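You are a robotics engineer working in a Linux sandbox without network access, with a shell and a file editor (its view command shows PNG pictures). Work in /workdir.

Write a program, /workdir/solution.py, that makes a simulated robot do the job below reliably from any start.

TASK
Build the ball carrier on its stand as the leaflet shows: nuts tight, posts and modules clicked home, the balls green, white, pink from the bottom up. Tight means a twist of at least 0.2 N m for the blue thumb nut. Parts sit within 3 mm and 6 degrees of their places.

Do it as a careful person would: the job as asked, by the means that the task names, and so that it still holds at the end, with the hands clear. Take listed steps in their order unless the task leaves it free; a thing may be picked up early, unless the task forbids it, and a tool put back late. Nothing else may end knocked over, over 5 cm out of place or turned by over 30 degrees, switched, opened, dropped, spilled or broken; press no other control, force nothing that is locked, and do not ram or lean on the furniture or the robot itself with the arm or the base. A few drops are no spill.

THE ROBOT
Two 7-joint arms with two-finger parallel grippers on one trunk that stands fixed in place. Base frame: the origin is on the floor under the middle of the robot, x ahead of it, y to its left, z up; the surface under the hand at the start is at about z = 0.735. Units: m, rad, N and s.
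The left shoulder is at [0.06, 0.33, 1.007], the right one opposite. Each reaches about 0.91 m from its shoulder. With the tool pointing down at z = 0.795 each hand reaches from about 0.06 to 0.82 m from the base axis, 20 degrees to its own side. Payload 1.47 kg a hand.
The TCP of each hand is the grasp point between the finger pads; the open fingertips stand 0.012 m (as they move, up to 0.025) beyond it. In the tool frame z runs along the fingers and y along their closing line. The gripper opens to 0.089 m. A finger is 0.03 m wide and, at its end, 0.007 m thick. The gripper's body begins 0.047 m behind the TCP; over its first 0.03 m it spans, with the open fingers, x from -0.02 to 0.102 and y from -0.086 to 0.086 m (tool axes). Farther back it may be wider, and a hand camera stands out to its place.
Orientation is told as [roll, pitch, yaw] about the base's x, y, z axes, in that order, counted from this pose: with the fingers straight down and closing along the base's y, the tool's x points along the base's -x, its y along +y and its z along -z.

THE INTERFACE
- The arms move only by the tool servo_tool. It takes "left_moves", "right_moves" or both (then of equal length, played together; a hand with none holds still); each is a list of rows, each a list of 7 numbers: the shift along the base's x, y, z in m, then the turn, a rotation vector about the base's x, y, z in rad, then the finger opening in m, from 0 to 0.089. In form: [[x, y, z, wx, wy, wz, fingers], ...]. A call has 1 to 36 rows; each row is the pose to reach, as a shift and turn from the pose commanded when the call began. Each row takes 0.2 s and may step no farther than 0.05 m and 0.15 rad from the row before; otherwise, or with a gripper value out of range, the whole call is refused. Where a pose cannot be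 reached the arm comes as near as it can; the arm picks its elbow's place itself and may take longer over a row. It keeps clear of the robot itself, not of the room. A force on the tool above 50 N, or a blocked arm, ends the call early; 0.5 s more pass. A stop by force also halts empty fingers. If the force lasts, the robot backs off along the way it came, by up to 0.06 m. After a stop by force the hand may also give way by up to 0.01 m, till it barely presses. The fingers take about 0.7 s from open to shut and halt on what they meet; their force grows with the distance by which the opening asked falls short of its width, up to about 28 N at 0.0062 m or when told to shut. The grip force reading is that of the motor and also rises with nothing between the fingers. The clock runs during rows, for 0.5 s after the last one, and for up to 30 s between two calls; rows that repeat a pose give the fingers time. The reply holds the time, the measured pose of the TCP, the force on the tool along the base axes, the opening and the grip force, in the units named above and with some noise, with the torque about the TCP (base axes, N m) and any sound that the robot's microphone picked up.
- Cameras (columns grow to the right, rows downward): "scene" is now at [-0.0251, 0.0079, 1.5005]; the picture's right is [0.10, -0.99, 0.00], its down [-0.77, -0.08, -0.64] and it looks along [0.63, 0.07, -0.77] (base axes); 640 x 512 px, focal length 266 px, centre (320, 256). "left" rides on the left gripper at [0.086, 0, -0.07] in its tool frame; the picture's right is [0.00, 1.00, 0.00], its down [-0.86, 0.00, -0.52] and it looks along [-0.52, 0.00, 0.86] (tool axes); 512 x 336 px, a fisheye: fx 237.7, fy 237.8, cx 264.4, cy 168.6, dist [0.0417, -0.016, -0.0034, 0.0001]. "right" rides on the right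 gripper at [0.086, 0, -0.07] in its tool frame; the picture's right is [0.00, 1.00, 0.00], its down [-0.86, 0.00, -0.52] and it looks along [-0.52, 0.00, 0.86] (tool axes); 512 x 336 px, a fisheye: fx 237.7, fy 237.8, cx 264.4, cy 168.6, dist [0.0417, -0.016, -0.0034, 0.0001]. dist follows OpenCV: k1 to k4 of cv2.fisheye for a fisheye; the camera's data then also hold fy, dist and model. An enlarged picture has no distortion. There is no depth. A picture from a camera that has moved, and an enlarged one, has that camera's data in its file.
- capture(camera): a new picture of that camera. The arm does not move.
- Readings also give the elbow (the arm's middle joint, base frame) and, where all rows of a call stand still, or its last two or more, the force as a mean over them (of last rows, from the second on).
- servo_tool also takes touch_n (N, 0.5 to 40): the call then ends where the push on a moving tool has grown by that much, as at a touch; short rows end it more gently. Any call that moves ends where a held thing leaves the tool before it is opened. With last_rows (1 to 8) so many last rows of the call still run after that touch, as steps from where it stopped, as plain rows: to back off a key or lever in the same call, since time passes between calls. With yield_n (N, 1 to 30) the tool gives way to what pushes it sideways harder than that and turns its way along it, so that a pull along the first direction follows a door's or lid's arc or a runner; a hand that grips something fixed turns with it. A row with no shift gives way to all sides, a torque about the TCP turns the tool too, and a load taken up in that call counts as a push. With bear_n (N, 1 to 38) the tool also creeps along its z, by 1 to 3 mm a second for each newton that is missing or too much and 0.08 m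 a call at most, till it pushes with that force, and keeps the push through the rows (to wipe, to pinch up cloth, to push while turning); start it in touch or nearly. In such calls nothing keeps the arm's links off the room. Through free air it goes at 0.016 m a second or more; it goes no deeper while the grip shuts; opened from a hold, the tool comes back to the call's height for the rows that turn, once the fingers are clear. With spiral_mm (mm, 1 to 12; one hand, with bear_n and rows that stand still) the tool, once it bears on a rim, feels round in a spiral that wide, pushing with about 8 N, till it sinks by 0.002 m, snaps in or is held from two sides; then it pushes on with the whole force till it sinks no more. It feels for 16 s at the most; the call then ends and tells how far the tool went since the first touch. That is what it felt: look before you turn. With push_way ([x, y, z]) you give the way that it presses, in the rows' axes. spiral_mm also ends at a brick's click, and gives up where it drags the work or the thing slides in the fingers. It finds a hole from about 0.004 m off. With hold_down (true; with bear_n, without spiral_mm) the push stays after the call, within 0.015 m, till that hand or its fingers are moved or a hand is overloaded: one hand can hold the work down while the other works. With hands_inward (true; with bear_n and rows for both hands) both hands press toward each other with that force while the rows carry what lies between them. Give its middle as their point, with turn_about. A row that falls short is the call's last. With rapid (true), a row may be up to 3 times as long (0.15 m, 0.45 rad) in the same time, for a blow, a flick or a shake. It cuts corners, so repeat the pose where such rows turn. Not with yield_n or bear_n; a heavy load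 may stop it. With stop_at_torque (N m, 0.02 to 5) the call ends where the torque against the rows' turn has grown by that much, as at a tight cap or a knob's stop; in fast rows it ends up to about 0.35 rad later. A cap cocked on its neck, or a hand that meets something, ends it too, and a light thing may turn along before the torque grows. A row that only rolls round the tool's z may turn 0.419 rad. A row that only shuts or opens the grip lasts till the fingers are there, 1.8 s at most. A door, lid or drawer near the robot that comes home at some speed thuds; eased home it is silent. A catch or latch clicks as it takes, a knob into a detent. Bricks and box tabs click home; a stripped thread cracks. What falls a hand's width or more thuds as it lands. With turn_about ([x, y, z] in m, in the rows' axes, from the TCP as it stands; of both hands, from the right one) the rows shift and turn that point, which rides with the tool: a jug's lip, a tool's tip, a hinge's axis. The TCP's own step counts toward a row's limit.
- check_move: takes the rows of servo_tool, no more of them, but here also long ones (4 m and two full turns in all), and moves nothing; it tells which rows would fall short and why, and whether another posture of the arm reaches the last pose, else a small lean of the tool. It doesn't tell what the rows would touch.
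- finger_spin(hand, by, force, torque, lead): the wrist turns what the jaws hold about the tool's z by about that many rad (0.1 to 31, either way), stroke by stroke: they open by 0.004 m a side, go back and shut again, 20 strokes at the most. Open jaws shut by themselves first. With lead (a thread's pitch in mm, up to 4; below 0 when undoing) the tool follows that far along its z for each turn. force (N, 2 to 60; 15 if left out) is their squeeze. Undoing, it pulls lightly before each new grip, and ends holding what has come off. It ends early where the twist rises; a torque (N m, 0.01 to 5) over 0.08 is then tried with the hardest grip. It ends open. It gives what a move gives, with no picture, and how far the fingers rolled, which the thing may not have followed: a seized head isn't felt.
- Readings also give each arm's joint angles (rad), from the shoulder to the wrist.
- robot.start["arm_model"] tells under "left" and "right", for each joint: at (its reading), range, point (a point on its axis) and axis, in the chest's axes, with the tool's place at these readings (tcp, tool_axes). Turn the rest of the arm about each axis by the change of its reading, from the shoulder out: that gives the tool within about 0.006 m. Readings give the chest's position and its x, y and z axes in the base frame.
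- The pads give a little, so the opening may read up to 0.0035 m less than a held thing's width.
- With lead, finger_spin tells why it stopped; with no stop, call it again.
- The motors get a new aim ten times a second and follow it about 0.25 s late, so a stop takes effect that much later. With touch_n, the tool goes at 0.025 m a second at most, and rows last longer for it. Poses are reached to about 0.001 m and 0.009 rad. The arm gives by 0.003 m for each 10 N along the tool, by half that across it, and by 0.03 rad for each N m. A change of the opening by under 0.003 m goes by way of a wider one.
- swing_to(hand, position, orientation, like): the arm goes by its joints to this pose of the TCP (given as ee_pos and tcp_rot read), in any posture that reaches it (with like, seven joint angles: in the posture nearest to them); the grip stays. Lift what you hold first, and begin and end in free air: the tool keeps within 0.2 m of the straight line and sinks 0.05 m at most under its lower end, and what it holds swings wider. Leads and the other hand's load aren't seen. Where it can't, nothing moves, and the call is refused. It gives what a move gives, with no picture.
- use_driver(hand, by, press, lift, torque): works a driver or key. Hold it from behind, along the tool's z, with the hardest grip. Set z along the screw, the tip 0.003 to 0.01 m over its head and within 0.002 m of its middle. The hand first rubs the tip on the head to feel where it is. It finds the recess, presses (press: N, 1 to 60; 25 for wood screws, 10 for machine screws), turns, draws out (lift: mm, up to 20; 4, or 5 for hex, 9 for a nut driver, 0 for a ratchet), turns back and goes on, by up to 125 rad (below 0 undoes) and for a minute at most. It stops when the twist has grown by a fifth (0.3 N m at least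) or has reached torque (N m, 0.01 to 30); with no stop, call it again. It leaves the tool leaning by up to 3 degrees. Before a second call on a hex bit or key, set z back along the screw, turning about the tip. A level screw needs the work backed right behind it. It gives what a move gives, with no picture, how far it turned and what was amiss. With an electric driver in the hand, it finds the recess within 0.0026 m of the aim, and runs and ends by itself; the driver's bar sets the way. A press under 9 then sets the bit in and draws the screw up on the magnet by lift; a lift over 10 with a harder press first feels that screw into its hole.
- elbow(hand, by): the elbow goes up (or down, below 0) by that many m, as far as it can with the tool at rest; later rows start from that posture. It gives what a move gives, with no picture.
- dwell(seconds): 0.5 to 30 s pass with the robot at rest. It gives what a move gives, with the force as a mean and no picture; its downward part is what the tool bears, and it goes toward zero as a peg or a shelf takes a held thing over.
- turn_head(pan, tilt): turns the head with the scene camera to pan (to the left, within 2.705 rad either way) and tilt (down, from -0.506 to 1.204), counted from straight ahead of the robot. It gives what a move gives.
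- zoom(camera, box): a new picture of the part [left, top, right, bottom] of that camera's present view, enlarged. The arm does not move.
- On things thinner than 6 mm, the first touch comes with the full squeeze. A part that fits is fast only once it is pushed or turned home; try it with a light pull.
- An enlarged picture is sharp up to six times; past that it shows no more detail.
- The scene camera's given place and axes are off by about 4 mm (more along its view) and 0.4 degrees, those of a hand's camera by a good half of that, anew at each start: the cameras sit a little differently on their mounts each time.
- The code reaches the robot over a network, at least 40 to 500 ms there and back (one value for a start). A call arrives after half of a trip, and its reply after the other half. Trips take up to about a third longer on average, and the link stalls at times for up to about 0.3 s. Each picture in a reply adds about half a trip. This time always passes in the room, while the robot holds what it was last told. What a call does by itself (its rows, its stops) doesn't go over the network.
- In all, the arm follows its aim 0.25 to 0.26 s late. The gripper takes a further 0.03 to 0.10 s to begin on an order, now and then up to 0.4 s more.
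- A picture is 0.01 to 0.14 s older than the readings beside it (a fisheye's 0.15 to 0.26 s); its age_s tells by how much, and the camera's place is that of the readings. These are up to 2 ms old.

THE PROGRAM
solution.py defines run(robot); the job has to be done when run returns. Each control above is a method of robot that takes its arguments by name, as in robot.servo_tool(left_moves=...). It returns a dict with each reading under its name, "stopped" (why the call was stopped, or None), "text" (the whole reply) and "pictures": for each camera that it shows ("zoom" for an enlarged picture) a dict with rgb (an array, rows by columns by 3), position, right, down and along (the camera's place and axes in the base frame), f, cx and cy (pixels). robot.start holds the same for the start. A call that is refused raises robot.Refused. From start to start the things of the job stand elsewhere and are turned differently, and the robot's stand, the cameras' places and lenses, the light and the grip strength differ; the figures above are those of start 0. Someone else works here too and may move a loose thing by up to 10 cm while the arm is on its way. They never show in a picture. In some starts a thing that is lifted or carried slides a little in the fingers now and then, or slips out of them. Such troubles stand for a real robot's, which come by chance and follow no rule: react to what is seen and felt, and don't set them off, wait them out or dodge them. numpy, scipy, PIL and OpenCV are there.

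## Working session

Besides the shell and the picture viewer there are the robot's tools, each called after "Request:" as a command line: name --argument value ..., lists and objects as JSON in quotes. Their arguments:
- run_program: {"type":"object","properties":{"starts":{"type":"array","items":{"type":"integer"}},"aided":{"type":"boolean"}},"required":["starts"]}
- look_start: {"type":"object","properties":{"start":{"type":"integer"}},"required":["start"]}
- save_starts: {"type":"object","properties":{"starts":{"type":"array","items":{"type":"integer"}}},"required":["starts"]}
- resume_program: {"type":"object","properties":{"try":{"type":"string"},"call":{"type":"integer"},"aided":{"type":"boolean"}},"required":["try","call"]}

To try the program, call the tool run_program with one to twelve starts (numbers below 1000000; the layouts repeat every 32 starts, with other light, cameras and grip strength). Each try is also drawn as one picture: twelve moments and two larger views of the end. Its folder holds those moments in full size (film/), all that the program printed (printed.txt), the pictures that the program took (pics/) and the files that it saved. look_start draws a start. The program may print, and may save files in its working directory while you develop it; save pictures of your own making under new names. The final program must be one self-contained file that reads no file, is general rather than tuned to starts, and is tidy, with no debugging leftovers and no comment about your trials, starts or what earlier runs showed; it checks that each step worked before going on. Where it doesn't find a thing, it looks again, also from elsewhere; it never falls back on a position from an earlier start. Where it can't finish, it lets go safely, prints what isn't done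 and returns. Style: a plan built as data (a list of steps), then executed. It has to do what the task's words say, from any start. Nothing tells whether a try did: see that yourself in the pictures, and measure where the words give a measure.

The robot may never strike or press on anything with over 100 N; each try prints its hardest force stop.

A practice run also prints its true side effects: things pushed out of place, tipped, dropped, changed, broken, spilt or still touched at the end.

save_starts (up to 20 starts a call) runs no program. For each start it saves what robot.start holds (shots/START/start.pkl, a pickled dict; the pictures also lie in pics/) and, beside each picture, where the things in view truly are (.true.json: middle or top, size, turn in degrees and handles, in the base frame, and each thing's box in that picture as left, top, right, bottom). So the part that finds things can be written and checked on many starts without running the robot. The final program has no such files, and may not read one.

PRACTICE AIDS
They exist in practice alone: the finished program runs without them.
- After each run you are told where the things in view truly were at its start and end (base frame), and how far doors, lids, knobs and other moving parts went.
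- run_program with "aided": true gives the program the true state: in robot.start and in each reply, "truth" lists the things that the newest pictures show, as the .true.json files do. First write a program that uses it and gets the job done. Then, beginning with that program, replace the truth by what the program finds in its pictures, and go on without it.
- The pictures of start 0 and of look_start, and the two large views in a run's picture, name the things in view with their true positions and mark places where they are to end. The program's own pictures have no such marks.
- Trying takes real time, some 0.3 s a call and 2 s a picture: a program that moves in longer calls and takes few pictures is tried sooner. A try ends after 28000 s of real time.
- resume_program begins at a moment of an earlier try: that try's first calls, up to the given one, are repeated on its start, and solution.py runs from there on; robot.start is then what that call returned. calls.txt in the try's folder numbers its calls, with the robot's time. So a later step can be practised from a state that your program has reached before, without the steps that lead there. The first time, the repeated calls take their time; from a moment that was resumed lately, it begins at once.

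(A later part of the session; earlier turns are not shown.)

```bash
cd /workdir && ls && ls src dev && wc -l src/* && cat dev/r1.py && cat dev/mk.py
```

```text
__pycache__
dev
pics
runs
shots
solution.py
src
start0
dev:
build.sh
common.py
d1.py
d2.py
devlog.py
devrun.py
dl.py
drops.py
e1.py
ed.py
ex.py
final.py
geo.py
lg.sh
lint.py
m8.pkl
mk.py
models.py
mont.py
nutstat.py
orth.py
pic.py
probestat.py
r1.py
r2.py
r_data.py
r_exp.py
r_survey.py
revstat.py
rv.py
t1.py
t10.py
t11.py
t12.py
t13.py
t14.py
t15.py
t16.py
t17.py
t18.py
t2.py
t3.py
t4.py
t5.py
t6.py
t7.py
t8.py
t9.py
top.py
verstat.py
xlib.py
xlib2.py

src:
10_geometry.py
20_parts.py
30_vision.py
35_search.py
40_arm.py
50_world.py
60_plan.py
70_eyes.py
80_handling.py
85_choosing.py
90_build.py
   249 src/10_geometry.py
   168 src/20_parts.py
   255 src/30_vision.py
   161 src/35_search.py
   231 src/40_arm.py
   384 src/50_world.py
    56 src/60_plan.py
   333 src/70_eyes.py
   335 src/80_handling.py
   185 src/85_choosing.py
   119 src/90_build.py
  2476 total
import random
STOP=99; DROP=0.0; LOOSE=0.0
_H={'row':None,'rng':None,'b':None}
_grip=Handler.grip
def _grip2(self,move):
    hold=_grip(self,move)
    _H['row']=_H['rng'].randint(3,34) if _H['rng'].random()<DROP*(0.5 if 'ball' in hold.thing.name else 1) else None
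    return hold
Handler.grip=_grip2
_lead=Mover.lead
def _lead2(self,arm,way):
    k,hold=_H['row'],_H['b'].handler.hold
    if hold and k is not None:
        _H['row']=None; k=min(k,len(way)-2); rows=[]
        for i,t in enumerate(way[:k+2]):
            rows.append([*map(float,t[:3,3]-arm.aim[:3,3]),*map(float,turn_between(arm.aim,t)),arm.opening if i<k else min(OPEN,arm.width+0.012)])
        if max(length(np.array(r[3:6])) for r in rows)<2.8:
            log('DROP',hold.thing.name,k,way[k]@hold.pose); print('test drop',hold.thing.name,end='; ')
            self.link.call('servo_tool',**{arm.side+'_moves':rows}); arm.aim=arm.tool; arm.opening=rows[-1][-1]
            raise Trouble('test drop')
    _lead(self,arm,way)
Mover.lead=_lead2
_click=Handler.click
def _click2(self,hold,step,place,attempt):
    if attempt==0 and _H['rng'].random()<LOOSE:
        c=self.link.clicks
        if self.lower(hold,place,2.5*MM)<3.4*MM and self.link.clicks==c: log('LOOSE',hold.thing.name); print('test loose',hold.thing.name,end='; '); return True
        if self.link.clicks>c: return True
    return _click(self,hold,step,place,attempt)
Handler.click=_click2
def run(robot):
    b=_H['b']=Builder(robot); i=-1; _H['rng']=random.Random(float(robot.start['left_ee_pos'][0])+LAST)
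    skipped=[]; un=b.unfinished; b.unfinished=lambda:[s for s in un() if s not in skipped]
    try:
        b.persist(b.lookout.survey)
        for _ in range(40):
            if not b.unfinished() or PLAN.index(b.unfinished()[0])>=STOP: break
            i=PLAN.index(b.unfinished()[0])
            log('=== STEP',i,PLAN[i].part,'real',round(time.time()-_L['t0']))
            pickle.dump([(t.name,t.frame,t.state) for t in b.world.things],open('world%02d.pkl'%i,'wb'))
            try: b.persist(b.advance,PLAN[i])
            except Trouble as e:
                pickle.dump([(t.name,t.frame,t.state,t.examined) for t in b.world.things],open('fail%02d.pkl'%i,'wb'))
                if i not in (1,2,4,5,6,7,9,16,17,18) or len(skipped)>1: raise
                print('skipped',i,e); b.handler.recover(); skipped.append(PLAN[i])
                b.world.things[:]=[t for t in b.world.things if t.state!='lost']
        print('all done')
    except Trouble as e: print('stopped at',i,e)
    except Exception:
        import traceback; log(traceback.format_exc()); print('CRASH at',i,traceback.format_exc()[-200:])
    try: b.withdraw(); b.lookout.overview()
    except Exception as e: print('end',repr(e))
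    print('calls',_L['n'],'real',round(time.time()-_L['t0']),'clicks',b.link.clicks,'unheard',b.unheard)
# usage: mk.py runfile SEED [DROP LOOSE]  -> solution.py (dev build)
import sys,glob,py_compile
rf,last=sys.argv[1],int(sys.argv[2])
s='\n\n'.join(open(f).read() for f in sorted(glob.glob('/workdir/src/*.py'))+['/workdir/dev/devlog.py',rf])+f'\nLAST={last}\n'
if len(sys.argv)>3: s+=f'DROP={sys.argv[3]}\nLOOSE={sys.argv[4]}\n'
open('/workdir/solution.py','w').write(s); py_compile.compile('/workdir/solution.py',doraise=True)
```

```bash
cd /workdir && cat src/90_build.py src/85_choosing.py
```

```text
# ---------------------------------------------------------------- building

MOVES = 24      # the most that one step may take, with all clearing and trying again
TROUBLES = 9    # the most that may go wrong in one step


class Builder:
    """Works through the plan."""

    def __init__(self, robot):
        self.link, self.world = Link(robot), World()
        self.mover = Mover(self.link, self.world)
        self.lookout = Lookout(self.link, self.world, self.mover)
        self.planner = Planner(self.world, self.mover.arms)
        self.handler = Handler(self.link, self.world, self.mover, self.lookout)
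        self.unheard = 0        # joints that were never heard to snap again

    def persist(self, attempt, *arguments):
        """Repeat an attempt till it tells that it is through; after a trouble, get clear first."""
        troubles, pending = 0, False
        for arm in self.mover.arms:
            arm.shunned.clear()
        for _ in range(MOVES):
            try:
                if pending:
                    self.handler.recover()
                    pending = False
                if attempt(*arguments):
                    return
            except (Trouble, self.link.robot.Refused) as trouble:
                log("TROUBLE", trouble)
                troubles, pending = troubles + 1, True
                if troubles >= TROUBLES:
                    raise Trouble(str(trouble))
        raise Trouble("it took too many moves")

    def unfinished(self):
        return [step for step in PLAN if not self.world.built(step)]

    def advance(self, step):
        """Make the next move toward a step. Tells whether another step is due after that."""
        self.secure()
        if self.unfinished()[:1] == [step]:
            self.move_toward(step)
            self.secure()
        return self.unfinished()[:1] != [step]

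    def secure(self):
        """If a joint was heard to come apart, press on the clicked parts, the latest first, till it snaps again."""
        def clicked():
            return [thing for step in PLAN[::-1] if step.joint == "click" and (thing := self.world.built(step))]

        for thing in clicked():
            if self.link.clicks < len(clicked()) and (pressing := self.planner.pressing(thing)):
                self.handler.press(thing, *pressing)
        self.unheard += max(0, len(clicked()) - self.link.clicks)
        self.link.clicks = max(self.link.clicks, len(clicked()))

    def move_toward(self, step):
        """Look round, then mount the step's part, or make room for that, or pick up what has fallen."""
        world, handler = self.world, self.handler
        self.lookout.refresh()
        place = step.target(world)
        for thing in world.named(step.part, "loose"):
            if step.joint == "thread" and step.fits(thing.frame, place, ENGAGED / MM):
                return self.retighten(thing, step)
            if step.fits(thing.frame, place):
                thing.frame, thing.state, thing.step = place, "built", step
                return
        move, spot = self.planner.next_move(step, self.lookout.view)
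        log("MOVE", move.thing.name, move.arm.side, round(np.degrees(np.arcsin((move.thing.frame @ move.pick.tool)[2, 0]))), move.cost, move.thing.frame, "to", spot, move.pick.kind)
        goal = move.thing.frame @ move.pick.tool
        try:
            hold = handler.grip(move)
            goal = (step.berth(world).frame if spot is None else spot) @ move.place.tool
            if spot is None:
                handler.mount(hold, step)
                handler.leave(hold, step)
            else:
                handler.put_down(hold, spot)
        except (Trouble, self.link.robot.Refused):
            if move.thing.state != "lost" and not (handler.hold and not handler.hold.gripped):
                move.arm.shunned.append(goal)
            raise

    def retighten(self, nut, step):
        """Spin down a nut that sits on its stud already."""
        nut.frame = pose(nut.frame[:3, 3])
        move = Picker(self.mover.arms, nut, self.world.cloud(nut)).best(Berth(nut.frame, spun=True))
        if move is None:
            raise Trouble("no hand can turn the nut")
        hold = self.handler.grip(move)
        self.handler.tighten(hold, step.target(self.world))
        self.handler.leave(hold, step)

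    def withdraw(self):
        """Set down whatever is still held, and take both hands away."""
        handler = self.handler
        for action in (handler.recover, handler.abandon, *(partial(self.mover.park, arm) for arm in self.mover.arms)):
            try:
                action()
            except (Trouble, self.link.robot.Refused) as trouble:
                print(f"While getting clear: {trouble}.")


def run(robot):
    builder = Builder(robot)
    try:
        builder.persist(builder.lookout.survey)
        for _ in range(2 * len(PLAN)):
            for step in builder.unfinished()[:1]:
                builder.persist(builder.advance, step)
    except Trouble as trouble:
        print(f"Stopped, because {trouble}.")
    builder.withdraw()
    missing = [step.part for step in builder.unfinished()]
    print(f"Not mounted: {', '.join(missing)}." if missing else "The ball carrier is built.")
    if builder.unheard:
        print("A post or module may not be clicked home.")
# ---------------------------------------------------------------- choosing

EASY = 2.0          # a move that costs less leaves room for error
AWKWARD = 4.5       # a move that costs more is worth some preparation
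RIGHTING = 20       # what it adds to a move's cost to turn a part up
ROOM = 0.045        # the clear bench that a part is best set down with, on every side


class Planner:
    """Decides which hand moves which part where."""

    def __init__(self, world, arms):
        self.world, self.arms = world, arms
        self.passed = {}            # where each part lay when it was found to be out of the way
        self.cleared = Counter()    # how often each part has been set aside for each step

    def carrier(self, index):
        """The carrier as it will be when the plan has come to that step."""
        return np.vstack([self.world.one("stand").skin]
                         + [apply(step.target(self.world), SHAPES[step.part].skin) for step in PLAN[:index]])

    def cloud_at(self, index, *left_out):
        """All that will stand on the bench when the plan has come to that step."""
        return np.vstack([self.carrier(index)] + [
            thing.skin for thing in self.world.standing(*left_out)
            if thing.state == "fixed" or thing.state == "loose" and turn_of(thing.name) >= index])

    def fetch(self, step, without=None, bound=np.inf):
        """The cheapest way to bring a part straight to the carrier; the nearer part if two are alike."""
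        best, berth = None, step.berth(self.world)
        for thing in sorted(self.world.named(step.part, "loose"), key=lambda thing: length(thing.middle - berth.frame[:3, 3])):
            if thing is not without:
                picker = Picker(self.arms, thing, self.world.cloud(thing, without))
                best = picker.best(berth, best.cost - 0.5 if best else bound) or best
        return best

    def endangered(self, step):
        """Loose parts that lie in the carrier's way, or will be hard to take once it has grown."""
        for thing in self.world.things:
            if thing.state != "loose" or thing.name == "post" or turn_of(thing.name) <= PLAN.index(step):
                continue
            if length(self.passed.get(thing, UP) - thing.middle) < 5 * MM:
                continue
            index = turn_of(thing.name)
            gap = thing.shape.gap(thing.frame, self.carrier(index)[len(SHAPES["stand"].skin):], 0.13)
            if gap < 8 * MM:
                yield thing
                continue
            if gap < 0.13 and not (later := Picker(self.arms, thing, self.cloud_at(index, thing))).best(bound=EASY):
                now = Picker(self.arms, thing, self.world.cloud(thing)).best()
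                if now and not later.best(bound=now.cost + 1):
                    yield thing
            self.passed[thing] = thing.middle

    def scene_of(self, step, without=None):
        """A step's part at its place, and those of its kind that are still loose."""
        return np.vstack([apply(step.target(self.world), SHAPES[step.part].skin)]
                         + [thing.skin for thing in self.world.named(step.part, "loose") if thing is not without])

    def neighbours(self, step):
        """The loose parts that lie close to a step's part or to its place, the nearest first."""
        tree = cKDTree(self.scene_of(step)[:, :2])
        distances = {thing: tree.query(thing.skin[:, :2])[0].min()
                     for thing in self.world.things if thing.state == "loose" and thing.name != "post"}
        return [thing for thing in sorted(distances, key=distances.get) if distances[thing] < 0.095]

    def preparations(self, step, cost):
        """Parts that are worth setting aside before a step of that cost, each with what that may cost."""
        neighbours = self.neighbours(step)
        for thing in neighbours:
            if self.fetch(step, thing, min(cost - 2.5, 2 * AWKWARD)):
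                yield thing, max(cost, 3 * AWKWARD)
        for thing in neighbours:
            if thing.name == step.part:
                yield thing, 1.3 * cost - 3.4
        for thing in neighbours:
            if thing.name != step.part and cost > 4 * AWKWARD:
                yield thing, cost

    def clear_spots(self, thing, step, view, cloud, rest):
        """Poses for a part that rests in that way on bare bench and well away from the work, the roomiest first."""
        stand = self.world.one("stand").frame
        grid = level_grid(stand[:3, 3] + [-0.1, 0.03, 0], (0.17, 0.44), 0.02).reshape(-1, 3)
        wider = level_grid(stand[:3, 3] + [-0.1, 0.03, 0], (0.25, 0.52), 0.01)
        tree = cKDTree(np.vstack([cloud, wider[~view.over_bench(wider) & view.shows(wider)]])[:, :2])
        work = cKDTree(np.vstack([self.carrier(len(PLAN)), self.scene_of(step, thing)])[:, :2])
        lying = resting(thing.name, rest)
        folds = folds_of(thing.name, lying)
        rim = contour(*apply(lying, thing.shape.hull).max(0)[:2], 0.01, 0.012)[0]
        spots = []
        for yaw in np.arange(0, 2 * np.pi / folds, np.pi / 2) if folds else [0.0]:
            points = grid[:, None] + np.vstack([rim, rim / 2]) @ turn(UP * yaw).T
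            bare = view.sample(np.full(len(grid), "bench"), points, 1).mean(1)
            vacated = thing.shape.distances(apply(inverse(thing.frame), points)).min(-1) < 0.02
            bare += vacated.mean(1)
            room = np.minimum(tree.query(points[..., :2])[0], 0.6 * work.query(points[..., :2])[0]).min(1)
            reach = np.max([length(grid[:, :2] - arm.shoulder[:2]) for arm in self.arms], 0)
            merit = np.minimum(room, ROOM) - 0.1 * np.maximum(reach - 0.58, 0) - 0.02 * length(grid - thing.middle)
            spots += [(merit[k], pose(grid[k], yaw)) for k in np.flatnonzero((bare > 0.85) & (room > 0.012))]
        chosen = []
        for _, frame in sorted(spots, key=lambda spot: -spot[0]):
            if all(length(frame[:3, 3] - other[:3, 3]) > 0.05 or yaw_of(frame) != yaw_of(other) for other in chosen):
                chosen.append(frame)
                yield frame @ lying

    def aside(self, thing, step, view, bound=np.inf, rest=UPRIGHT):
        """The cheapest move to a clear spot from which a hand can later fetch the part, and that spot."""
        index = turn_of(thing.name)
        later, berth = self.cloud_at(index, thing), PLAN[index].berth(self.world) if rest == UPRIGHT else None
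        picker = Picker(self.arms, thing, self.world.cloud(thing))
        easiest = picker.best(bound=min(bound, 40))
        if not easiest:
            return None, None
        least = easiest.cost + RIGHTING * (tilt_of(thing.frame) > 0.5)
        if thing.name == "post":
            spots = [frame for frame in self.world.sockets() if self.world.vacant("post", frame, thing)]
        else:
            spots = islice(self.clear_spots(thing, step, view, picker.cloud, rest), 40)
        best = None, None
        for count, frame in enumerate(spots):
            move = picker.best(Berth(frame), min(bound, 2 * least + AWKWARD))
            onward = move and Picker(self.arms, replace(thing, frame=frame), later).best(berth, min(bound - move.cost, 3 * AWKWARD))
            if onward:
                best, bound = (move, frame), move.cost + onward.cost
            if best[0] and bound < least + 0.5 + 0.3 * count:
                break
        return best

    def clear_away(self, thing, step, view, bound=np.inf):
        """The same as aside, unless the part would stay as it is or has been moved twice for this step."""
        move, spot = self.aside(thing, step, view, bound) if self.cleared[step, thing] < 2 else (None, None)
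        if not move or length(apply(spot, thing.shape.hull) - apply(thing.frame, thing.shape.hull)).max() < 0.015:
            return None, None
        self.cleared[step, thing] += 1
        self.passed[thing] = apply(spot, thing.shape.middle)
        return move, spot

    def pressing(self, thing):
        """A hand and its pose with the closed fingertips on a part's top; or None."""
        top, cloud = apply(thing.frame, UP * thing.shape.high[2]), around(self.world.cloud(thing), thing.middle)
        best, bound = None, 4 * AWKWARD
        for lean, yaw, arm in product((0, 15, -15, 30, -30), range(0, 360, 30), self.arms):
            axes = tool_axes(np.radians(yaw)) @ turn([0, np.radians(lean), 0])
            tool = pose(top - axes[:, 2] * tip_reach(0), rotation=axes)
            cost = slant_cost(tool) + strain(arm, [tool, moved(tool, UP * 0.02)])
            if cost < bound:
                cost += 4 * crowding(clearance(arm, tool, 0, cloud)) + headroom_cost(arm, tool, 0, cloud)
                best, bound = ((arm, tool), cost) if cost < bound else (best, bound)
        return best

    def rescue(self, thing, step, view):
        """The move that takes a fallen part back toward upright, and the spot where it ends."""
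        if thing.name == step.part and (tilt_of(thing.frame) < 0.3 or thing.name == "post"):
            picker = Picker(self.arms, thing, self.world.cloud(thing))
            direct = picker.best(step.berth(self.world), AWKWARD)
            if direct:
                return direct, None
        halfway = [rest for rest in RESTS.get(thing.name, ()) if np.abs(rest).max() == 90 and tilt_of(thing.frame) > 2]
        for rest in [UPRIGHT] + halfway:
            move, spot = self.aside(thing, step, view, rest=rest)
            if move:
                return move, spot
        return None, None

    def next_move(self, step, view):
        """The next move toward a step, with the spot on the bench where it ends, if it ends on one."""
        for thing in self.world.things:
            if thing.state == "loose" and thing.astray:
                move, spot = self.rescue(thing, step, view)
                if move:
                    return move, spot
        for thing in self.endangered(step):
            move, spot = self.clear_away(thing, step, view)
            if move:
                return move, spot
        direct = self.fetch(step)
        if direct and (direct.cost < AWKWARD or step.part == "post"):
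            return direct, None
        for thing, bound in self.preparations(step, direct.cost if direct else np.inf):
            move, spot = self.clear_away(thing, step, view, bound)
            if move:
                return move, spot
        if direct is None:
            raise Trouble(f"no hand can bring the {step.part}")
        return direct, None
```

```bash
cd /workdir && cat src/80_handling.py src/60_plan.py
```

```text
# ---------------------------------------------------------------- handling

SQUEEZE = 0.02                                           # how far short of a part's width the jaws aim
KEPT = (MM, 0.5 * MM, 0.1 * MM, 0.003, 0.003, 0.01)      # how far off a held part may be, tool axes
SLID = (3 * MM, 0.5 * MM, 3 * MM, 0.02, 0.1, 0.02)       # the same for one that has slid
STEADY = (3 * MM, 3 * MM, 1e-5, 1e-5, 1e-5, 0.01)        # how far off the carrier may be, base axes
SEATED = 3 * MM                                          # a part that stops no higher is down
ENGAGED = 8.6 * MM                                       # a nut that stops no higher has its stud in it
THREAD_PITCH = 1.25                                      # mm
TIGHT = 0.35                                             # N m, the twist that is asked for
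TIGHT_ENOUGH = 0.24                                      # N m, where the fingers can give no more
# Where a part is offered, try after try: mm from its place along the tool's x and y.
PROBES = ((0, 0), (0, 0), (1.2, 0), (-1.2, 0), (0, 0), (0, 1), (0, -1), (0, 0), (2.4, 0), (-2.4, 0), (1, 1), (-1, -1))


@dataclass
class Hold:
    """A part in a hand."""
    arm: Arm
    thing: Thing
    pose: np.ndarray        # in the tool's frame
    width: float
    origin: np.ndarray      # where it stood, clear of what overhung it
    way_up: list            # the tool's poses that lift it from there; none once it is up

    @property
    def load(self):
        return self.thing.shape, self.pose

    @property
    def frame(self):
        return self.arm.tool @ self.pose

    @property
    def gripped(self):
        return abs(self.arm.width - self.width) < 3 * MM

    def tool_for(self, frame):
        return frame @ inverse(self.pose)

    def aim_for(self, point):
        """The aim that brings the part's foot to a point without turning the tool."""
        arm = self.arm
        return moved(arm.aim, point - arm.aim[:3, 3] - arm.tool[:3, :3] @ self.pose[:3, 3])

    def height(self, place):
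        """How far the part stands above a place."""
        return (apply(self.frame, self.thing.shape.middle) - apply(place, self.thing.shape.middle))[2]

    def check(self):
        if not self.gripped:
            raise Trouble(f"the {self.thing.name} has left the hand")


class Handler:
    """Takes parts, carries them and lets them go."""

    def __init__(self, link, world, mover, lookout):
        self.link, self.world, self.mover, self.lookout = link, world, mover, lookout
        self.hold = None

    def grip(self, move):
        """Look at a part from close by and close the jaws on it."""
        arm, thing = move.arm, move.thing
        arm.opening = move.opening
        self.mover.travel(arm, backed(thing.frame @ move.pick.tool, LOOK_BACK))
        if not self.lookout.inspect(arm, thing):
            thing.state = "lost"
            raise Trouble(f"the {thing.name} is not where it was")
        tool = thing.frame @ move.pick.tool
        cloud = around(self.world.cloud(thing), thing.middle)
        shift = way_out(thing, cloud)[0]
        cost, opening = pick_cost(arm, thing, move.pick, cloud, shift)
        if cost > move.cost + 4 or length(turn_between(arm.tool, tool)) > 0.3:
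            raise Trouble(f"the {thing.name} lies otherwise than was planned for")
        arm.opening = opening
        between = apply(inverse(tool), thing.skin)
        reach = tip_reach(opening) - between[np.abs(between[:, 0]) < 0.02, 2].min()
        start, before = backed(tool, LOOK_BACK), backed(tool, min(LOOK_BACK, reach + 8 * MM))
        if (arm.follow(glide(arm.aim, start, 0.02) + glide(start, before, 0.015), still=1)
                or arm.slide(tool, 0.005, still=1, touch_n=4)) and length(arm.tool[:3, 3] - tool[:3, 3]) > 2.5 * MM:
            raise Trouble(f"a finger met something on its way to the {thing.name}")
        arm.set_fingers(move.pick.width - SQUEEZE)
        log("closed", arm.width / MM, move.pick.width / MM, arm.reading("finger_force"), (arm.tool[:3, 3] - tool[:3, 3]) / MM, "elbow", (arm.reading("elbow") - arm.posture(arm.tool).elbow) / MM)
        if not -4.5 * MM < arm.width - move.pick.width < 2 * MM:
            raise Trouble(f"the jaws did not close on the {thing.name}")
        in_hand, symmetry = inverse(arm.tool) @ thing.frame, move.pick.tool @ inverse(move.place.tool)
        in_hand[1, 3] = inverse(move.pick.tool)[1, 3]
        corners = [UP * SKIM, shift + UP * SKIM] * int(shift.any()) + [shift + UP * LIFT]
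        way_up = resampled([arm.aim] + [moved(arm.aim, corner) for corner in corners], 0.008)
        self.hold = Hold(arm, thing, in_hand @ symmetry, arm.width, moved(thing.frame, shift) @ symmetry, way_up)
        thing.state = "held"
        return self.hold

    def carry(self, hold, tool):
        """Take a part somewhere, and see there how it sits in the hand."""
        arm = hold.arm
        way = hold.way_up + self.mover.way(arm, [arm.aim, *hold.way_up][-1], tool, hold.load)
        hold.way_up = []
        self.mover.lead(arm, way)
        self.review(hold)

    def review(self, hold):
        """See how a part sits in the hand."""
        arm, shape, others = hold.arm, hold.thing.shape, self.world.others()
        hold.check()
        if hold.thing.name in BALLS:
            return
        skin = apply(hold.frame, shape.skin)
        views = [arm.look(near(skin, arm.tool[:3, 3], 0.075), 16)]
        if hold.thing.name == "post":
            views.append(arm.look(skin[shape.skin[:, 2] < 0.075], 8))
        kept, share = fit(views, shape, hold.frame, KEPT, others, (2, 1.2, 1.2), arm.tool[:3, :3])
        slid, slid_share = fit(views, shape, hold.frame, SLID, others, (6, 4, 3, 2, 1.2, 1.2), arm.tool[:3, :3])
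        log("review", hold.frame, "kept", share, kept, "slid", slid_share, slid, arm.width / MM)
        if max(share, slid_share) > 0.25:
            hold.pose = inverse(arm.tool) @ (kept if share > 0.6 * slid_share else slid)

    def let_go(self, hold, frame, state):
        """Open the jaws as far as there is room for, and draw the hand back."""
        arm, cloud = hold.arm, around(self.world.cloud(), frame[:3, 3])
        hold.thing.frame, hold.thing.state, self.hold = frame, state, None
        openings = [min(hold.width + MM + spare, OPEN) for spare in (LET_GO, 0.012, 0.018)]
        roomy = [opening for opening in openings
                 if all(clearance(arm, backed(arm.aim, back), opening, cloud, enough=6 * MM) > 5 * MM for back in (0, 0.025, 0.05))]
        arm.set_fingers(max(arm.width, openings[0], *roomy))
        arm.slide(backed(arm.aim, LOOK_BACK), 0.012, still=1)

    def offer(self, hold, place, height, probe=(0, 0)):
        """Bring a part upright over a place, and down to that height. Gives the place as it is aimed at."""
        arm = hold.arm
        aimed = moved(place, arm.tool[:3, :2] @ np.multiply(probe, MM) * [1, 1, 0])
        level = max(height, hold.height(place))
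        arm.slide(hold.tool_for(moved(aimed, UP * level)), 0.015, still=1)
        arm.slide(hold.aim_for(aimed[:3, 3] + UP * height), 0.005, still=1, touch_n=3)
        log("above", hold.frame, aimed)
        return aimed

    def lower(self, hold, place, height, touch=3):
        """Go straight down till the part is at that height above a place, or touches. Gives its height."""
        arm = hold.arm
        drop = hold.height(place) - height
        arm.slide(moved(arm.aim, -UP * drop), max(drop / 35, 1.2 * MM), touch_n=touch)
        log("lowered", hold.height(place) / MM, hold.frame, arm.reading("contact_force"), arm.reading("moment"))
        hold.check()
        return hold.height(place)

    def lift_off(self, hold, place, height):
        """Draw a part straight up to that height above a place."""
        hold.arm.slide(moved(hold.arm.aim, UP * max(0, height - hold.height(place))), 0.005)

    def feel(self, hold, push):
        """Rub a part round in a small spiral on what it has met, till it sinks in."""
        hold.arm.follow([hold.arm.aim] * 6, bear_n=push, push_way=[0, 0, -1], spiral_mm=3)
        log("pressed", hold.frame, hold.arm.reading("contact_force"))
        hold.check()

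    def put_down(self, hold, frame):
        """Set a part down on the bench or in its holder."""
        thing = hold.thing
        plugged = thing.name == "post" and tilt_of(frame) < 0.1
        for probe in PROBES if plugged else PROBES[:1]:
            self.carry(hold, hold.tool_for(moved(frame, UP * LIFT)))
            self.offer(hold, frame, 13 * MM, probe)
            if self.lower(hold, frame, -4 * MM) > 2 * SEATED and plugged:
                self.feel(hold, 2)
                self.lower(hold, frame, -4 * MM)
            if hold.height(frame) < 2 * SEATED or not plugged:
                break
            self.lift_off(hold, frame, 0.02)
        unsure = thing.astray and not plugged or hold.height(frame) > 2 * SEATED
        thing.examined = False
        self.let_go(hold, frame, "lost" if unsure else "loose")

    def stations(self, hold, berth):
        """Poses from which a hand that holds a part may measure the base round its berth."""
        arm, cloud = hold.arm, around(self.world.cloud(), berth.frame[:3, 3])
        hover = hold.tool_for(moved(berth.frame, UP * berth.hover))
        long = hold.thing.shape.radius > 0.1
        shifts = [(0, -0.075), (0, 0.075)] if long else [(-0.04, 0), (-0.02, -0.045), (-0.02, 0.045)]

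        def cost(tool):
            return strain(arm, [tool]) + crowding(clearance(arm, tool, arm.width, cloud, hold.load) - 0.012)

        beside = [min((moved(hover, hover[:3, :2] @ shift * [1, 1, 0] + UP * rise) for rise in (0, 0.015, 0.03)), key=cost)
                  for shift in shifts]
        beside = sorted(beside, key=lambda tool: round(cost(tool), 0))
        beside = beside[:1] + [tool for tool in beside[1:] if cost(tool) < 20]
        return beside if long else [hover] + [tool for tool in beside if cost(tool) < 20]

    def sight(self, hold, base, berth):
        """Carry a part to its berth, and measure the base from there with the same hand."""
        views, best = [], (0, base.frame)
        for tool in self.stations(hold, berth):
            self.carry(hold, tool)
            view = hold.arm.look(near(base.skin, berth.frame[:3, 3], 0.085), 12)
            view.jaws.append((hold.thing.shape, hold.frame))
            views.append(view)
            others = self.world.others(base)
            frame, share = fit(views, base.shape, base.frame, STEADY, others, (4, 3, 2, 1.2, 1.2))
            if share < 0.68:
                shifted = fit(views, base.shape, locate(view, base.name, base.frame, 0.018, 0.08, others)[0], LYING, others)
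                frame, share = shifted if shifted[1] > share + 0.12 else (frame, share)
            log("sight", base.name, share, frame, base.frame)
            best = max(best, (share + 0.06 * len(views), frame), key=lambda one: one[0])
            if best[0] > 0.66:
                break
        if best[0] < 0.55:
            raise Trouble(f"the {base.name} could not be measured")
        change = best[1] @ inverse(base.frame)
        for thing in self.world.things:
            if thing is base or thing.state == base.state == "built":
                thing.frame = squared(change @ thing.frame)
        if len(views) > 1:
            self.carry(hold, hold.tool_for(moved(change @ berth.frame, UP * berth.hover)))

    def mount(self, hold, step):
        """Bring a held part to its place on the carrier and join it there."""
        arm, entry = hold.arm, step.entry * MM
        for attempt, probe in enumerate(PROBES):
            self.sight(hold, self.world.one(step.base), step.berth(self.world))
            place = step.target(self.world)
            if step.joint == "thread" and tilt_of(POINTING_DOWN @ hold.pose[:3, :3]) > 0.06:
                raise Trouble(f"the {step.part} sits askew in the hand")
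            self.offer(hold, place, entry + 4 * MM, probe)
            if getattr(self, step.joint)(hold, step, place, attempt):
                return
            sagged = hold.height(place) - entry
            if 1.5 * MM < sagged < 8 * MM:
                hold.pose = inverse(arm.tool) @ moved(hold.frame, -UP * sagged)
            self.lift_off(hold, place, entry + 14 * MM)
        raise Trouble(f"the {step.part} did not go home")

    def leave(self, hold, step):
        """Let go of a part that is joined, and see that it stays at its place."""
        log("seated", hold.frame, step.target(self.world))
        hold.thing.step = step
        self.let_go(hold, step.target(self.world), "built")
        if not self.lookout.confirm(hold.arm, hold.thing, step):
            hold.thing.state = "lost"
            raise Trouble(f"the {step.part} is not at its place")

    def rest(self, hold, step, place, attempt):
        """Lower a part till it lies on the one below, feeling its way onto the pegs."""
        if self.lower(hold, place, -3 * MM) > SEATED:
            self.feel(hold, step.push)
        return hold.height(place) < 1.5 * SEATED

    def fall(self, hold, step, place, attempt):
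        """Lower a part as far as the hand can go with it."""
        goal = step.release * MM
        limit = (step.entry - 1) * MM if step.part == "wheelset" else goal + SEATED
        if self.lower(hold, place, goal) > limit and attempt % 2 and step.part != "wheelset":
            self.feel(hold, step.push)
            self.lower(hold, place, min(goal, hold.height(place)))
        return hold.height(place) < limit

    def click(self, hold, step, place, attempt):
        """Push a part down, each time harder, till it is heard to snap."""
        clicks, entered = self.link.clicks, (step.entry - 2) * MM
        if self.lower(hold, place, -4 * MM) > entered and self.link.clicks <= clicks and attempt % 2:
            self.feel(hold, step.push)
        for force in (7, 12):
            if self.link.clicks <= clicks and hold.height(place) < entered:
                self.lower(hold, place, -(2 + 0.6 * force) * MM, force)
        return self.link.clicks > clicks

    def thread(self, hold, step, place, attempt):
        """Set a nut on its stud and spin it down."""
        if self.lower(hold, place, 0) > ENGAGED:
            self.feel(hold, step.push)
            self.lift_off(hold, hold.frame, 2 * MM)
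            if self.lower(hold, place, 0) > ENGAGED:
                return False
        self.review(hold)
        if hold.height(place) > ENGAGED + MM or tilt_of(hold.frame) > 0.08:
            return False
        self.tighten(hold, place)
        return True

    def tighten(self, hold, place):
        """Spin a nut that has its stud in it till it is tight."""
        arm = hold.arm
        for _ in range(8):
            text = self.link.call("finger_spin", hand=arm.side, by=13, force=15, torque=TIGHT, lead=THREAD_PITCH)["text"]
            arm.aim, arm.opening = arm.tool, arm.width
            log("spun", hold.height(place) / MM, hold.frame, arm.reading("contact_force"), arm.width / MM)
            stalled = [float(torque) for torque in re.findall(r"at about (\d+\.\d+) N m", text)]
            if "rose to the torque" in text or max(stalled, default=0) >= TIGHT_ENOUGH:
                if hold.height(place) < 1.5 * SEATED:
                    return
                break
            if arm.width < hold.width:
                break
            centre = [*place[:2, 3], arm.aim[2, 3] + max(0, -hold.height(place))]
            arm.slide(pose(centre, rotation=tool_axes(yaw_and_lean(arm.aim)[0])), still=1)
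        self.let_go(hold, hold.frame, "lost")
        raise Trouble("the nut did not come tight")

    def press(self, thing, arm, tool):
        """Push on a part with the closed fingertips, each time harder, till it is heard to snap."""
        clicks, above = self.link.clicks, moved(tool, UP * 0.02)
        arm.set_fingers(0)
        self.mover.travel(arm, above)
        for force in (3, 7, 12):
            met = arm.slide(moved(tool, -UP * (4 + 0.6 * force) * MM), 1.2 * MM, touch_n=force)
            log("press", thing.name, force, (arm.tool[:3, 3] - tool[:3, 3]) / MM)
            if self.link.clicks > clicks:
                break
        if not met and self.link.clicks <= clicks:
            thing.state = "lost"
        arm.slide(above, 0.005)

    def recover(self):
        """After a trouble: put back what is held, and get the hands clear."""
        hold = self.hold
        if hold and hold.way_up:
            self.let_go(hold, hold.thing.frame, "loose")
        elif hold and hold.gripped:
            self.lift_off(hold, hold.frame, LIFT)
            self.put_down(hold, hold.origin)
        elif hold:
            hold.thing.frame, hold.thing.state, self.hold = hold.frame, "lost", None
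        for arm in self.mover.arms:
            if not arm.parked:
                arm.set_fingers(max(arm.opening, arm.width + LET_GO))
                arm.slide(raised(arm, backed(arm.aim, 0.04), 0), 0.012)

    def abandon(self):
        """Lower a part that could not be put back till it touches something, and leave it there."""
        hold = self.hold
        if hold:
            drop = lowest(hold.thing.shape, hold.frame) + 2 * MM
            hold.arm.slide(moved(hold.arm.aim, -UP * drop), 0.005, touch_n=3)
            self.let_go(hold, hold.frame, "lost")
# -------------------------------------------------------------------- plan

@dataclass(frozen=True)
class Step:
    """One part of the leaflet; measures are in mm."""
    part: str
    base: str           # the thing that it is aimed at
    place: tuple        # in the base's frame
    joint: str          # "rest", "click", "thread" or "fall"
    entry: float        # how far above its place it first meets the carrier
    release: float = 0  # how far above its place it is let go
    push: float = 2     # N, with which it may feel for its way in

    def target(self, world):
        """The part's final pose, whether or not its base is in place yet."""
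        base = world.one(self.base)
        frame = base.frame if base.state in ("fixed", "built") else PLAN[turn_of(self.base)].target(world)
        return frame @ pose(np.multiply(self.place, MM))

    def berth(self, world):
        return Berth(moved(self.target(world), UP * self.release * MM),
                     (self.entry - self.release + 14) * MM, self.joint == "thread")

    def fits(self, frame, place, above=3.5):
        """Whether the part, seen at that pose, is at its place or no more than so far above it."""
        middle, folds = SHAPES[self.part].middle, FOLDS.get(self.part)
        off = (apply(frame, middle) - apply(place, middle)) / MM
        if self.part in BALLS:
            return length(off) < 13
        frame = straightened(self.part, frame)
        askew = abs(wrap(yaw_of(frame) - yaw_of(place), 2 * np.pi / folds)) if folds else 0
        return length(off[:2]) < 4 and -4 < off[2] < above and max(askew, tilt_of(frame)) < 0.12


PLAN = [
    Step("chassis", "stand", (0, 0, 22), "rest", 9, push=10),
    *[Step("wheelset", "chassis", (x, 0, -11.5), "fall", 11, 5) for x in AXLES_X],
    Step("deck", "chassis", (0, 0, 24), "rest", 22, push=10),
    *[Step("nut", "deck", (x, 0, 10), "thread", 11.6, push=5) for x in STUDS_X],
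    Step("headlamp", "deck", (-116, 0, 10), "click", 6),
    Step("motor", "deck", (110, 0, 10), "click", 6),
    Step("battery", "deck", (38, 0, 10), "click", 6, push=5),
    Step("receiver", "deck", (38, 0, 34), "click", 6, push=5),
    *[Step("post", "deck", (RACK_X + x, y, 10), "click", 9.5) for x, y in SQUARE],
    Step("teal frame", "deck", (RACK_X, 0, 80), "fall", 105, 45),
    Step("purple frame", "deck", (RACK_X, 0, 162), "fall", 23, 5),
    Step("green ball", "deck", (RACK_X, 0, 10), "fall", 160, 149),
    Step("white ball", "deck", (RACK_X, 0, 62), "fall", 108, 97),
    Step("pink ball", "deck", (RACK_X, 0, 114), "fall", 56, 45),
    Step("cross", "deck", (RACK_X, 0, 172), "fall", 13, 5),
]


def turn_of(name):
    """The index of the last step that takes a part of that name."""
    return max(index for index, step in enumerate(PLAN) if step.part == name)
```

```bash
cd /workdir && python dev/mk.py dev/r1.py 21 0.12 0.1 && tail -4 solution.py && python dev/lint.py | grep -v "unused local" | head; cat src/40_arm.py
```

```text
LAST=21
DROP=0.12
LOOSE=0.1
used once: ['zlib', 'base64']
odd attrs: {'Random', 'start', 'Refused', 'format_exc', 'randint', 'flush', 'write'}
# -------------------------------------------------------------------- arms

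POINTING_DOWN = np.diag([-1.0, 1.0, -1.0])
CAMERA = pose([0.086, 0.0, -0.07], rotation=np.array(
    [[0.0, -0.8557, -0.5174], [1.0, 0.0, 0.0], [0.0, -0.5174, 0.8557]]))
OPEN = 0.089
PACE = 0.025                                # between the stations of a hand's way
FINGER_HALF = 15                            # half a finger's width, mm
UPPER_ARM, FOREARM, FOREARM_RADIUS = 0.2977, 0.3512, 0.06
WRIST_BACK, WRIST_ASIDE = 0.247, 0.076      # the wrist's pivot, from the TCP
FOREARM_KINK = 0.2225                       # between the forearm and its rolling axis


def tip_reach(opening):
    """How far the fingertips stand beyond the TCP."""
    return float(np.interp(opening, [0.0, 0.014, 0.034, 0.054, 0.07, 0.089],
                           [0.0245, 0.0252, 0.0248, 0.0223, 0.0188, 0.0125]))


@lru_cache(maxsize=None)
def jaws_shape(opening_mm):
    """The two fingers with their knuckles, in the tool's frame."""
    jaw, tip = opening_mm / 2, tip_reach(opening_mm * MM) / MM
    knuckle = 54 + 0.72 * jaw
    return Shape([block("", (0, side * (jaw + thick / 2), tip - (near + far) / 2), (2 * FINGER_HALF, thick, far - near))
                  for thick, near, far in ((7.5, 0, 4), (10.5, 4, 8), (13, 8, 42)) for side in BOTH]
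                 + [block("", (0, side * (jaw + knuckle) / 2, (tip - 128) / 2), (18, knuckle - jaw, tip + 52))
                    for side in BOTH])


PALM = Shape([block("", (0, 0, -62.5), (40, 104, 29), 4)])
HAND_BODY = Shape(PALM.solids + [block("", (-9, 0, -116), (92, 104, 78), 8), rod("", (0, 0, -222), 88, 134),
                                 block("", (92, 0, -81), (28, 28, 28)), block("", (65, 0, -108), (70, 26, 46))])


@lru_cache(maxsize=None)
def hand_shape(opening_mm):
    """The whole gripper with its camera and the wrist."""
    return Shape(jaws_shape(opening_mm).solids + HAND_BODY.solids)


def tool_axes(yaw, lean=(0, 0, 0)):
    """The axes of a tool that points down at this yaw and is then leant by a rotation vector."""
    return turn(lean) @ turn(UP * yaw) @ POINTING_DOWN


def yaw_and_lean(tool):
    axis = np.cross(-UP, tool[:3, 2])
    lean = unit(axis) * np.arctan2(length(axis), -tool[2, 2])
    return yaw_of(turn(-lean) @ tool[:3, :3] @ POINTING_DOWN), lean


def backed(tool, distance):
    """The tool drawn back along its own axis."""
    return moved(tool, -distance * tool[:3, 2])


def glide(start, end, step=0.04, angle=0.12):
    """Poses on the straight, shortest way from start (left out) to end."""
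    shift, twist = end[:3, 3] - start[:3, 3], turn_between(start, end)
    count = int(max(length(shift) / step, length(twist) / angle)) + 1
    return [moved(start, shift * k / count, twist * k / count) for k in range(1, count + 1)]


def resampled(poses, step, angle=0.13):
    """Evenly spaced poses along a chain of them, whose first is left out."""
    shifts = np.diff([each[:3, 3] for each in poses], axis=0)
    twists = np.array([turn_between(start, end) for start, end in zip(poses, poses[1:])])
    marks = np.cumsum([0, *np.maximum(length(shifts) / step, length(twists) / angle) + 1e-9])
    places = np.interp(np.linspace(0, marks[-1], int(marks[-1]) + 2)[1:-1], marks, range(len(poses)))
    return [moved(poses[int(k)], shifts[int(k)] * (k % 1), twists[int(k)] * (k % 1)) for k in places] + [poses[-1]]


@dataclass
class Posture:
    elbow: np.ndarray
    wrist: np.ndarray
    slack: float        # how much farther the arm could stretch
    bend: float         # between forearm and tool; the wrist is singular at 0
    roll: float         # of the last joint; it ends just short of 0 and of a full turn

    def workable(self, slack=0.006, roll=0.2):
        return (self.slack > slack and self.slack < 0.47 and 0.22 < self.bend < 2.4
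                and roll < self.roll < 2 * np.pi - roll)


class Arm:
    """One arm with its gripper and camera."""

    def __init__(self, link, side):
        self.link, self.side = link, side
        self.sign = 1 if side == "left" else -1
        self.shoulder = np.array([0.06, self.sign * 0.33, 1.007])
        self.aim = self.tool
        self.opening, self.parked = OPEN, False
        self.shunned = []       # poses of the tool at which something went wrong
        self.mount, self.bench = np.eye(4), None     # the camera's error of place, and its colour of the bench
        self.lens = link.robot.start["pictures"][side]

    def reading(self, name):
        return np.array(self.link.readings[f"{self.side}_{name}"])

    @property
    def tool(self):
        axes = Rotation.from_euler("xyz", self.reading("tcp_rot")).as_matrix() @ POINTING_DOWN
        return pose(self.reading("ee_pos"), rotation=axes)

    @property
    def width(self):
        return float(self.reading("gripper_width"))

    def bearing(self, point):
        return np.arctan2(*(point - self.shoulder)[1::-1])

    def posture(self, tool):
        """How the arm stands, elbow up, with the tool at that pose."""
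        axis = tool[:3, 2]
        forearm = unit(self.shoulder - tool[:3, 3]) * [1, 1, 0]
        for _ in range(4):
            aside = unit(forearm - axis * (forearm @ axis))
            wrist = tool[:3, 3] - WRIST_BACK * axis + WRIST_ASIDE * aside
            span = length(self.shoulder - wrist)
            inward = (self.shoulder - wrist) / span
            upward = unit(UP - inward * inward[2])
            rise = np.arccos(np.clip((span ** 2 + FOREARM ** 2 - UPPER_ARM ** 2) / (2 * span * FOREARM), -1, 1))
            forearm = inward * np.cos(rise + FOREARM_KINK) + upward * np.sin(rise + FOREARM_KINK)
        elbow = wrist + FOREARM * (inward * np.cos(rise) + upward * np.sin(rise))
        bend = np.arccos(np.clip(-forearm @ axis, -1, 1))
        if np.cross(forearm, axis) @ np.cross(inward, upward) > 0:
            bend = -bend
        roll = np.arctan2(aside @ tool[:3, 1], aside @ tool[:3, 0]) % (2 * np.pi)
        return Posture(elbow, wrist, UPPER_ARM + FOREARM - span, bend, roll)

    def sweep(self, start, end, roll=None):
        """Poses from start (left out) to end that turn the wrist the way its end stops allow."""
        (yaw0, lean0), (yaw1, lean1) = yaw_and_lean(start), yaw_and_lean(end)
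        roll = self.posture(start).roll if roll is None else roll
        expected = (self.posture(end).roll - roll + self.bearing(end[:3, 3]) - self.bearing(start[:3, 3]))
        twist = expected + wrap(yaw1 - yaw0 - expected)
        shift = end[:3, 3] - start[:3, 3]
        count = int(max(length(shift) / PACE, (abs(twist) + length(lean1 - lean0)) / 0.13)) + 1
        return [pose(start[:3, 3] + shift * t, rotation=tool_axes(yaw0 + twist * t, lean0 + (lean1 - lean0) * t))
                for t in np.arange(1, count + 1) / count]

    @property
    def roll(self):
        return np.pi + self.sign * self.reading("joint angles")[6]

    @property
    def twisted(self):
        """Whether the elbow has wandered far to the side."""
        return abs(self.reading("joint angles")[2]) > 1.0

    def follow(self, poses, still=0, **options):
        """Lead the tool through the poses. Gives None, or why it stopped short."""
        poses = list(poses) + [poses[-1]] * still
        while poses:
            rows, line = [], [self.aim]
            for target in poses[:36]:
                twist = turn_between(self.aim, target)
                if rows and length(twist) > 2.9:
                    break
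                rows.append([*map(float, target[:3, 3] - self.aim[:3, 3]), *map(float, twist), self.opening])
                line.append(target)
            reply = self.link.call("servo_tool", **{f"{self.side}_moves": rows}, **options)
            trouble = reply["stopped"] or ("out of reach" if "out of reach" in reply["text"] else None)
            self.aim = self.tool if trouble or "bear_n" in options else line[-1]
            if "lies on the row's line" in reply["text"]:
                self.aim = min((at for start, end in zip(line, line[1:]) for at in [start, *glide(start, end, 0.5 * MM)]),
                               key=lambda at: length(at[:3, 3] - self.aim[:3, 3]))
            if trouble:
                return trouble
            poses = poses[len(rows):]
        return None

    def slide(self, target, step=0.03, still=0, **options):
        return self.follow(glide(self.aim, target, step), still, **options)

    def swing(self, tool):
        """Go by the joints to a pose in free air, with the elbow up. Tells whether that worked."""
        posture = self.posture(tool)
        like = [-self.sign * self.bearing(posture.wrist), 0, 0, 1.7, 0, 1.4, self.sign * (posture.roll - np.pi)]
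        angles = Rotation.from_matrix(tool[:3, :3] @ POINTING_DOWN).as_euler("xyz")
        try:
            self.link.call("swing_to", hand=self.side, position=tool[:3, 3].tolist(),
                           orientation=angles.tolist(), like=[float(angle) for angle in like])
        except self.link.robot.Refused as refusal:
            log("refused", refusal)
            return False
        there = length(self.tool[:3, 3] - tool[:3, 3]) < 2.5 * MM and length(turn_between(self.tool, tool)) < 0.015
        self.aim = tool if there else self.tool
        return there

    def set_fingers(self, opening, rows=1):
        self.opening = float(np.clip(opening, 0.0, OPEN))
        return self.follow([self.aim] * rows)

    def look(self, points, border=8):
        """An enlarged view of the points through this arm's camera."""
        camera = self.tool @ CAMERA
        lens = dict(self.lens, position=camera[:3, 3], right=camera[:3, 0], down=camera[:3, 1], along=camera[:3, 2])
        pixels = View(lens, bench=self.bench).project(points)
        view = View(self.link.zoom(self.side, pixels, border, self.lens), self.mount, self.bench)
        view.jaws = [(jaws_shape(round(self.width / MM)), self.tool), (PALM, self.tool)]
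        return view


class Link:
    """The robot's controls, with the newest readings and a count of the clicks."""

    def __init__(self, robot):
        self.robot = robot
        self.readings = robot.start
        self.clicks = 0         # snaps heard, less the pops of joints that came apart again

    def call(self, control, **arguments):
        reply = getattr(self.robot, control)(**arguments)
        if "left_ee_pos" in reply:
            self.readings = reply
        for line in reply["text"].splitlines():
            if line.startswith("heard:"):
                self.clicks += line.count("snap") - line.count("pop")
        return reply

    def zoom(self, camera, pixels, border, lens):
        """An enlarged picture of the box round these pixels."""
        size = np.array(lens["rgb"].shape[1::-1])
        middle = np.clip((pixels.min(0) + pixels.max(0)) / 2, 24, size - 24)
        half = np.maximum((pixels.max(0) - pixels.min(0)) / 2 + border, 40)
        box = [*np.maximum(middle - half, 0), *np.minimum(middle + half, size)]
        return self.call("zoom", camera=camera, box=[int(v) for v in box])["pictures"]["zoom"]
```

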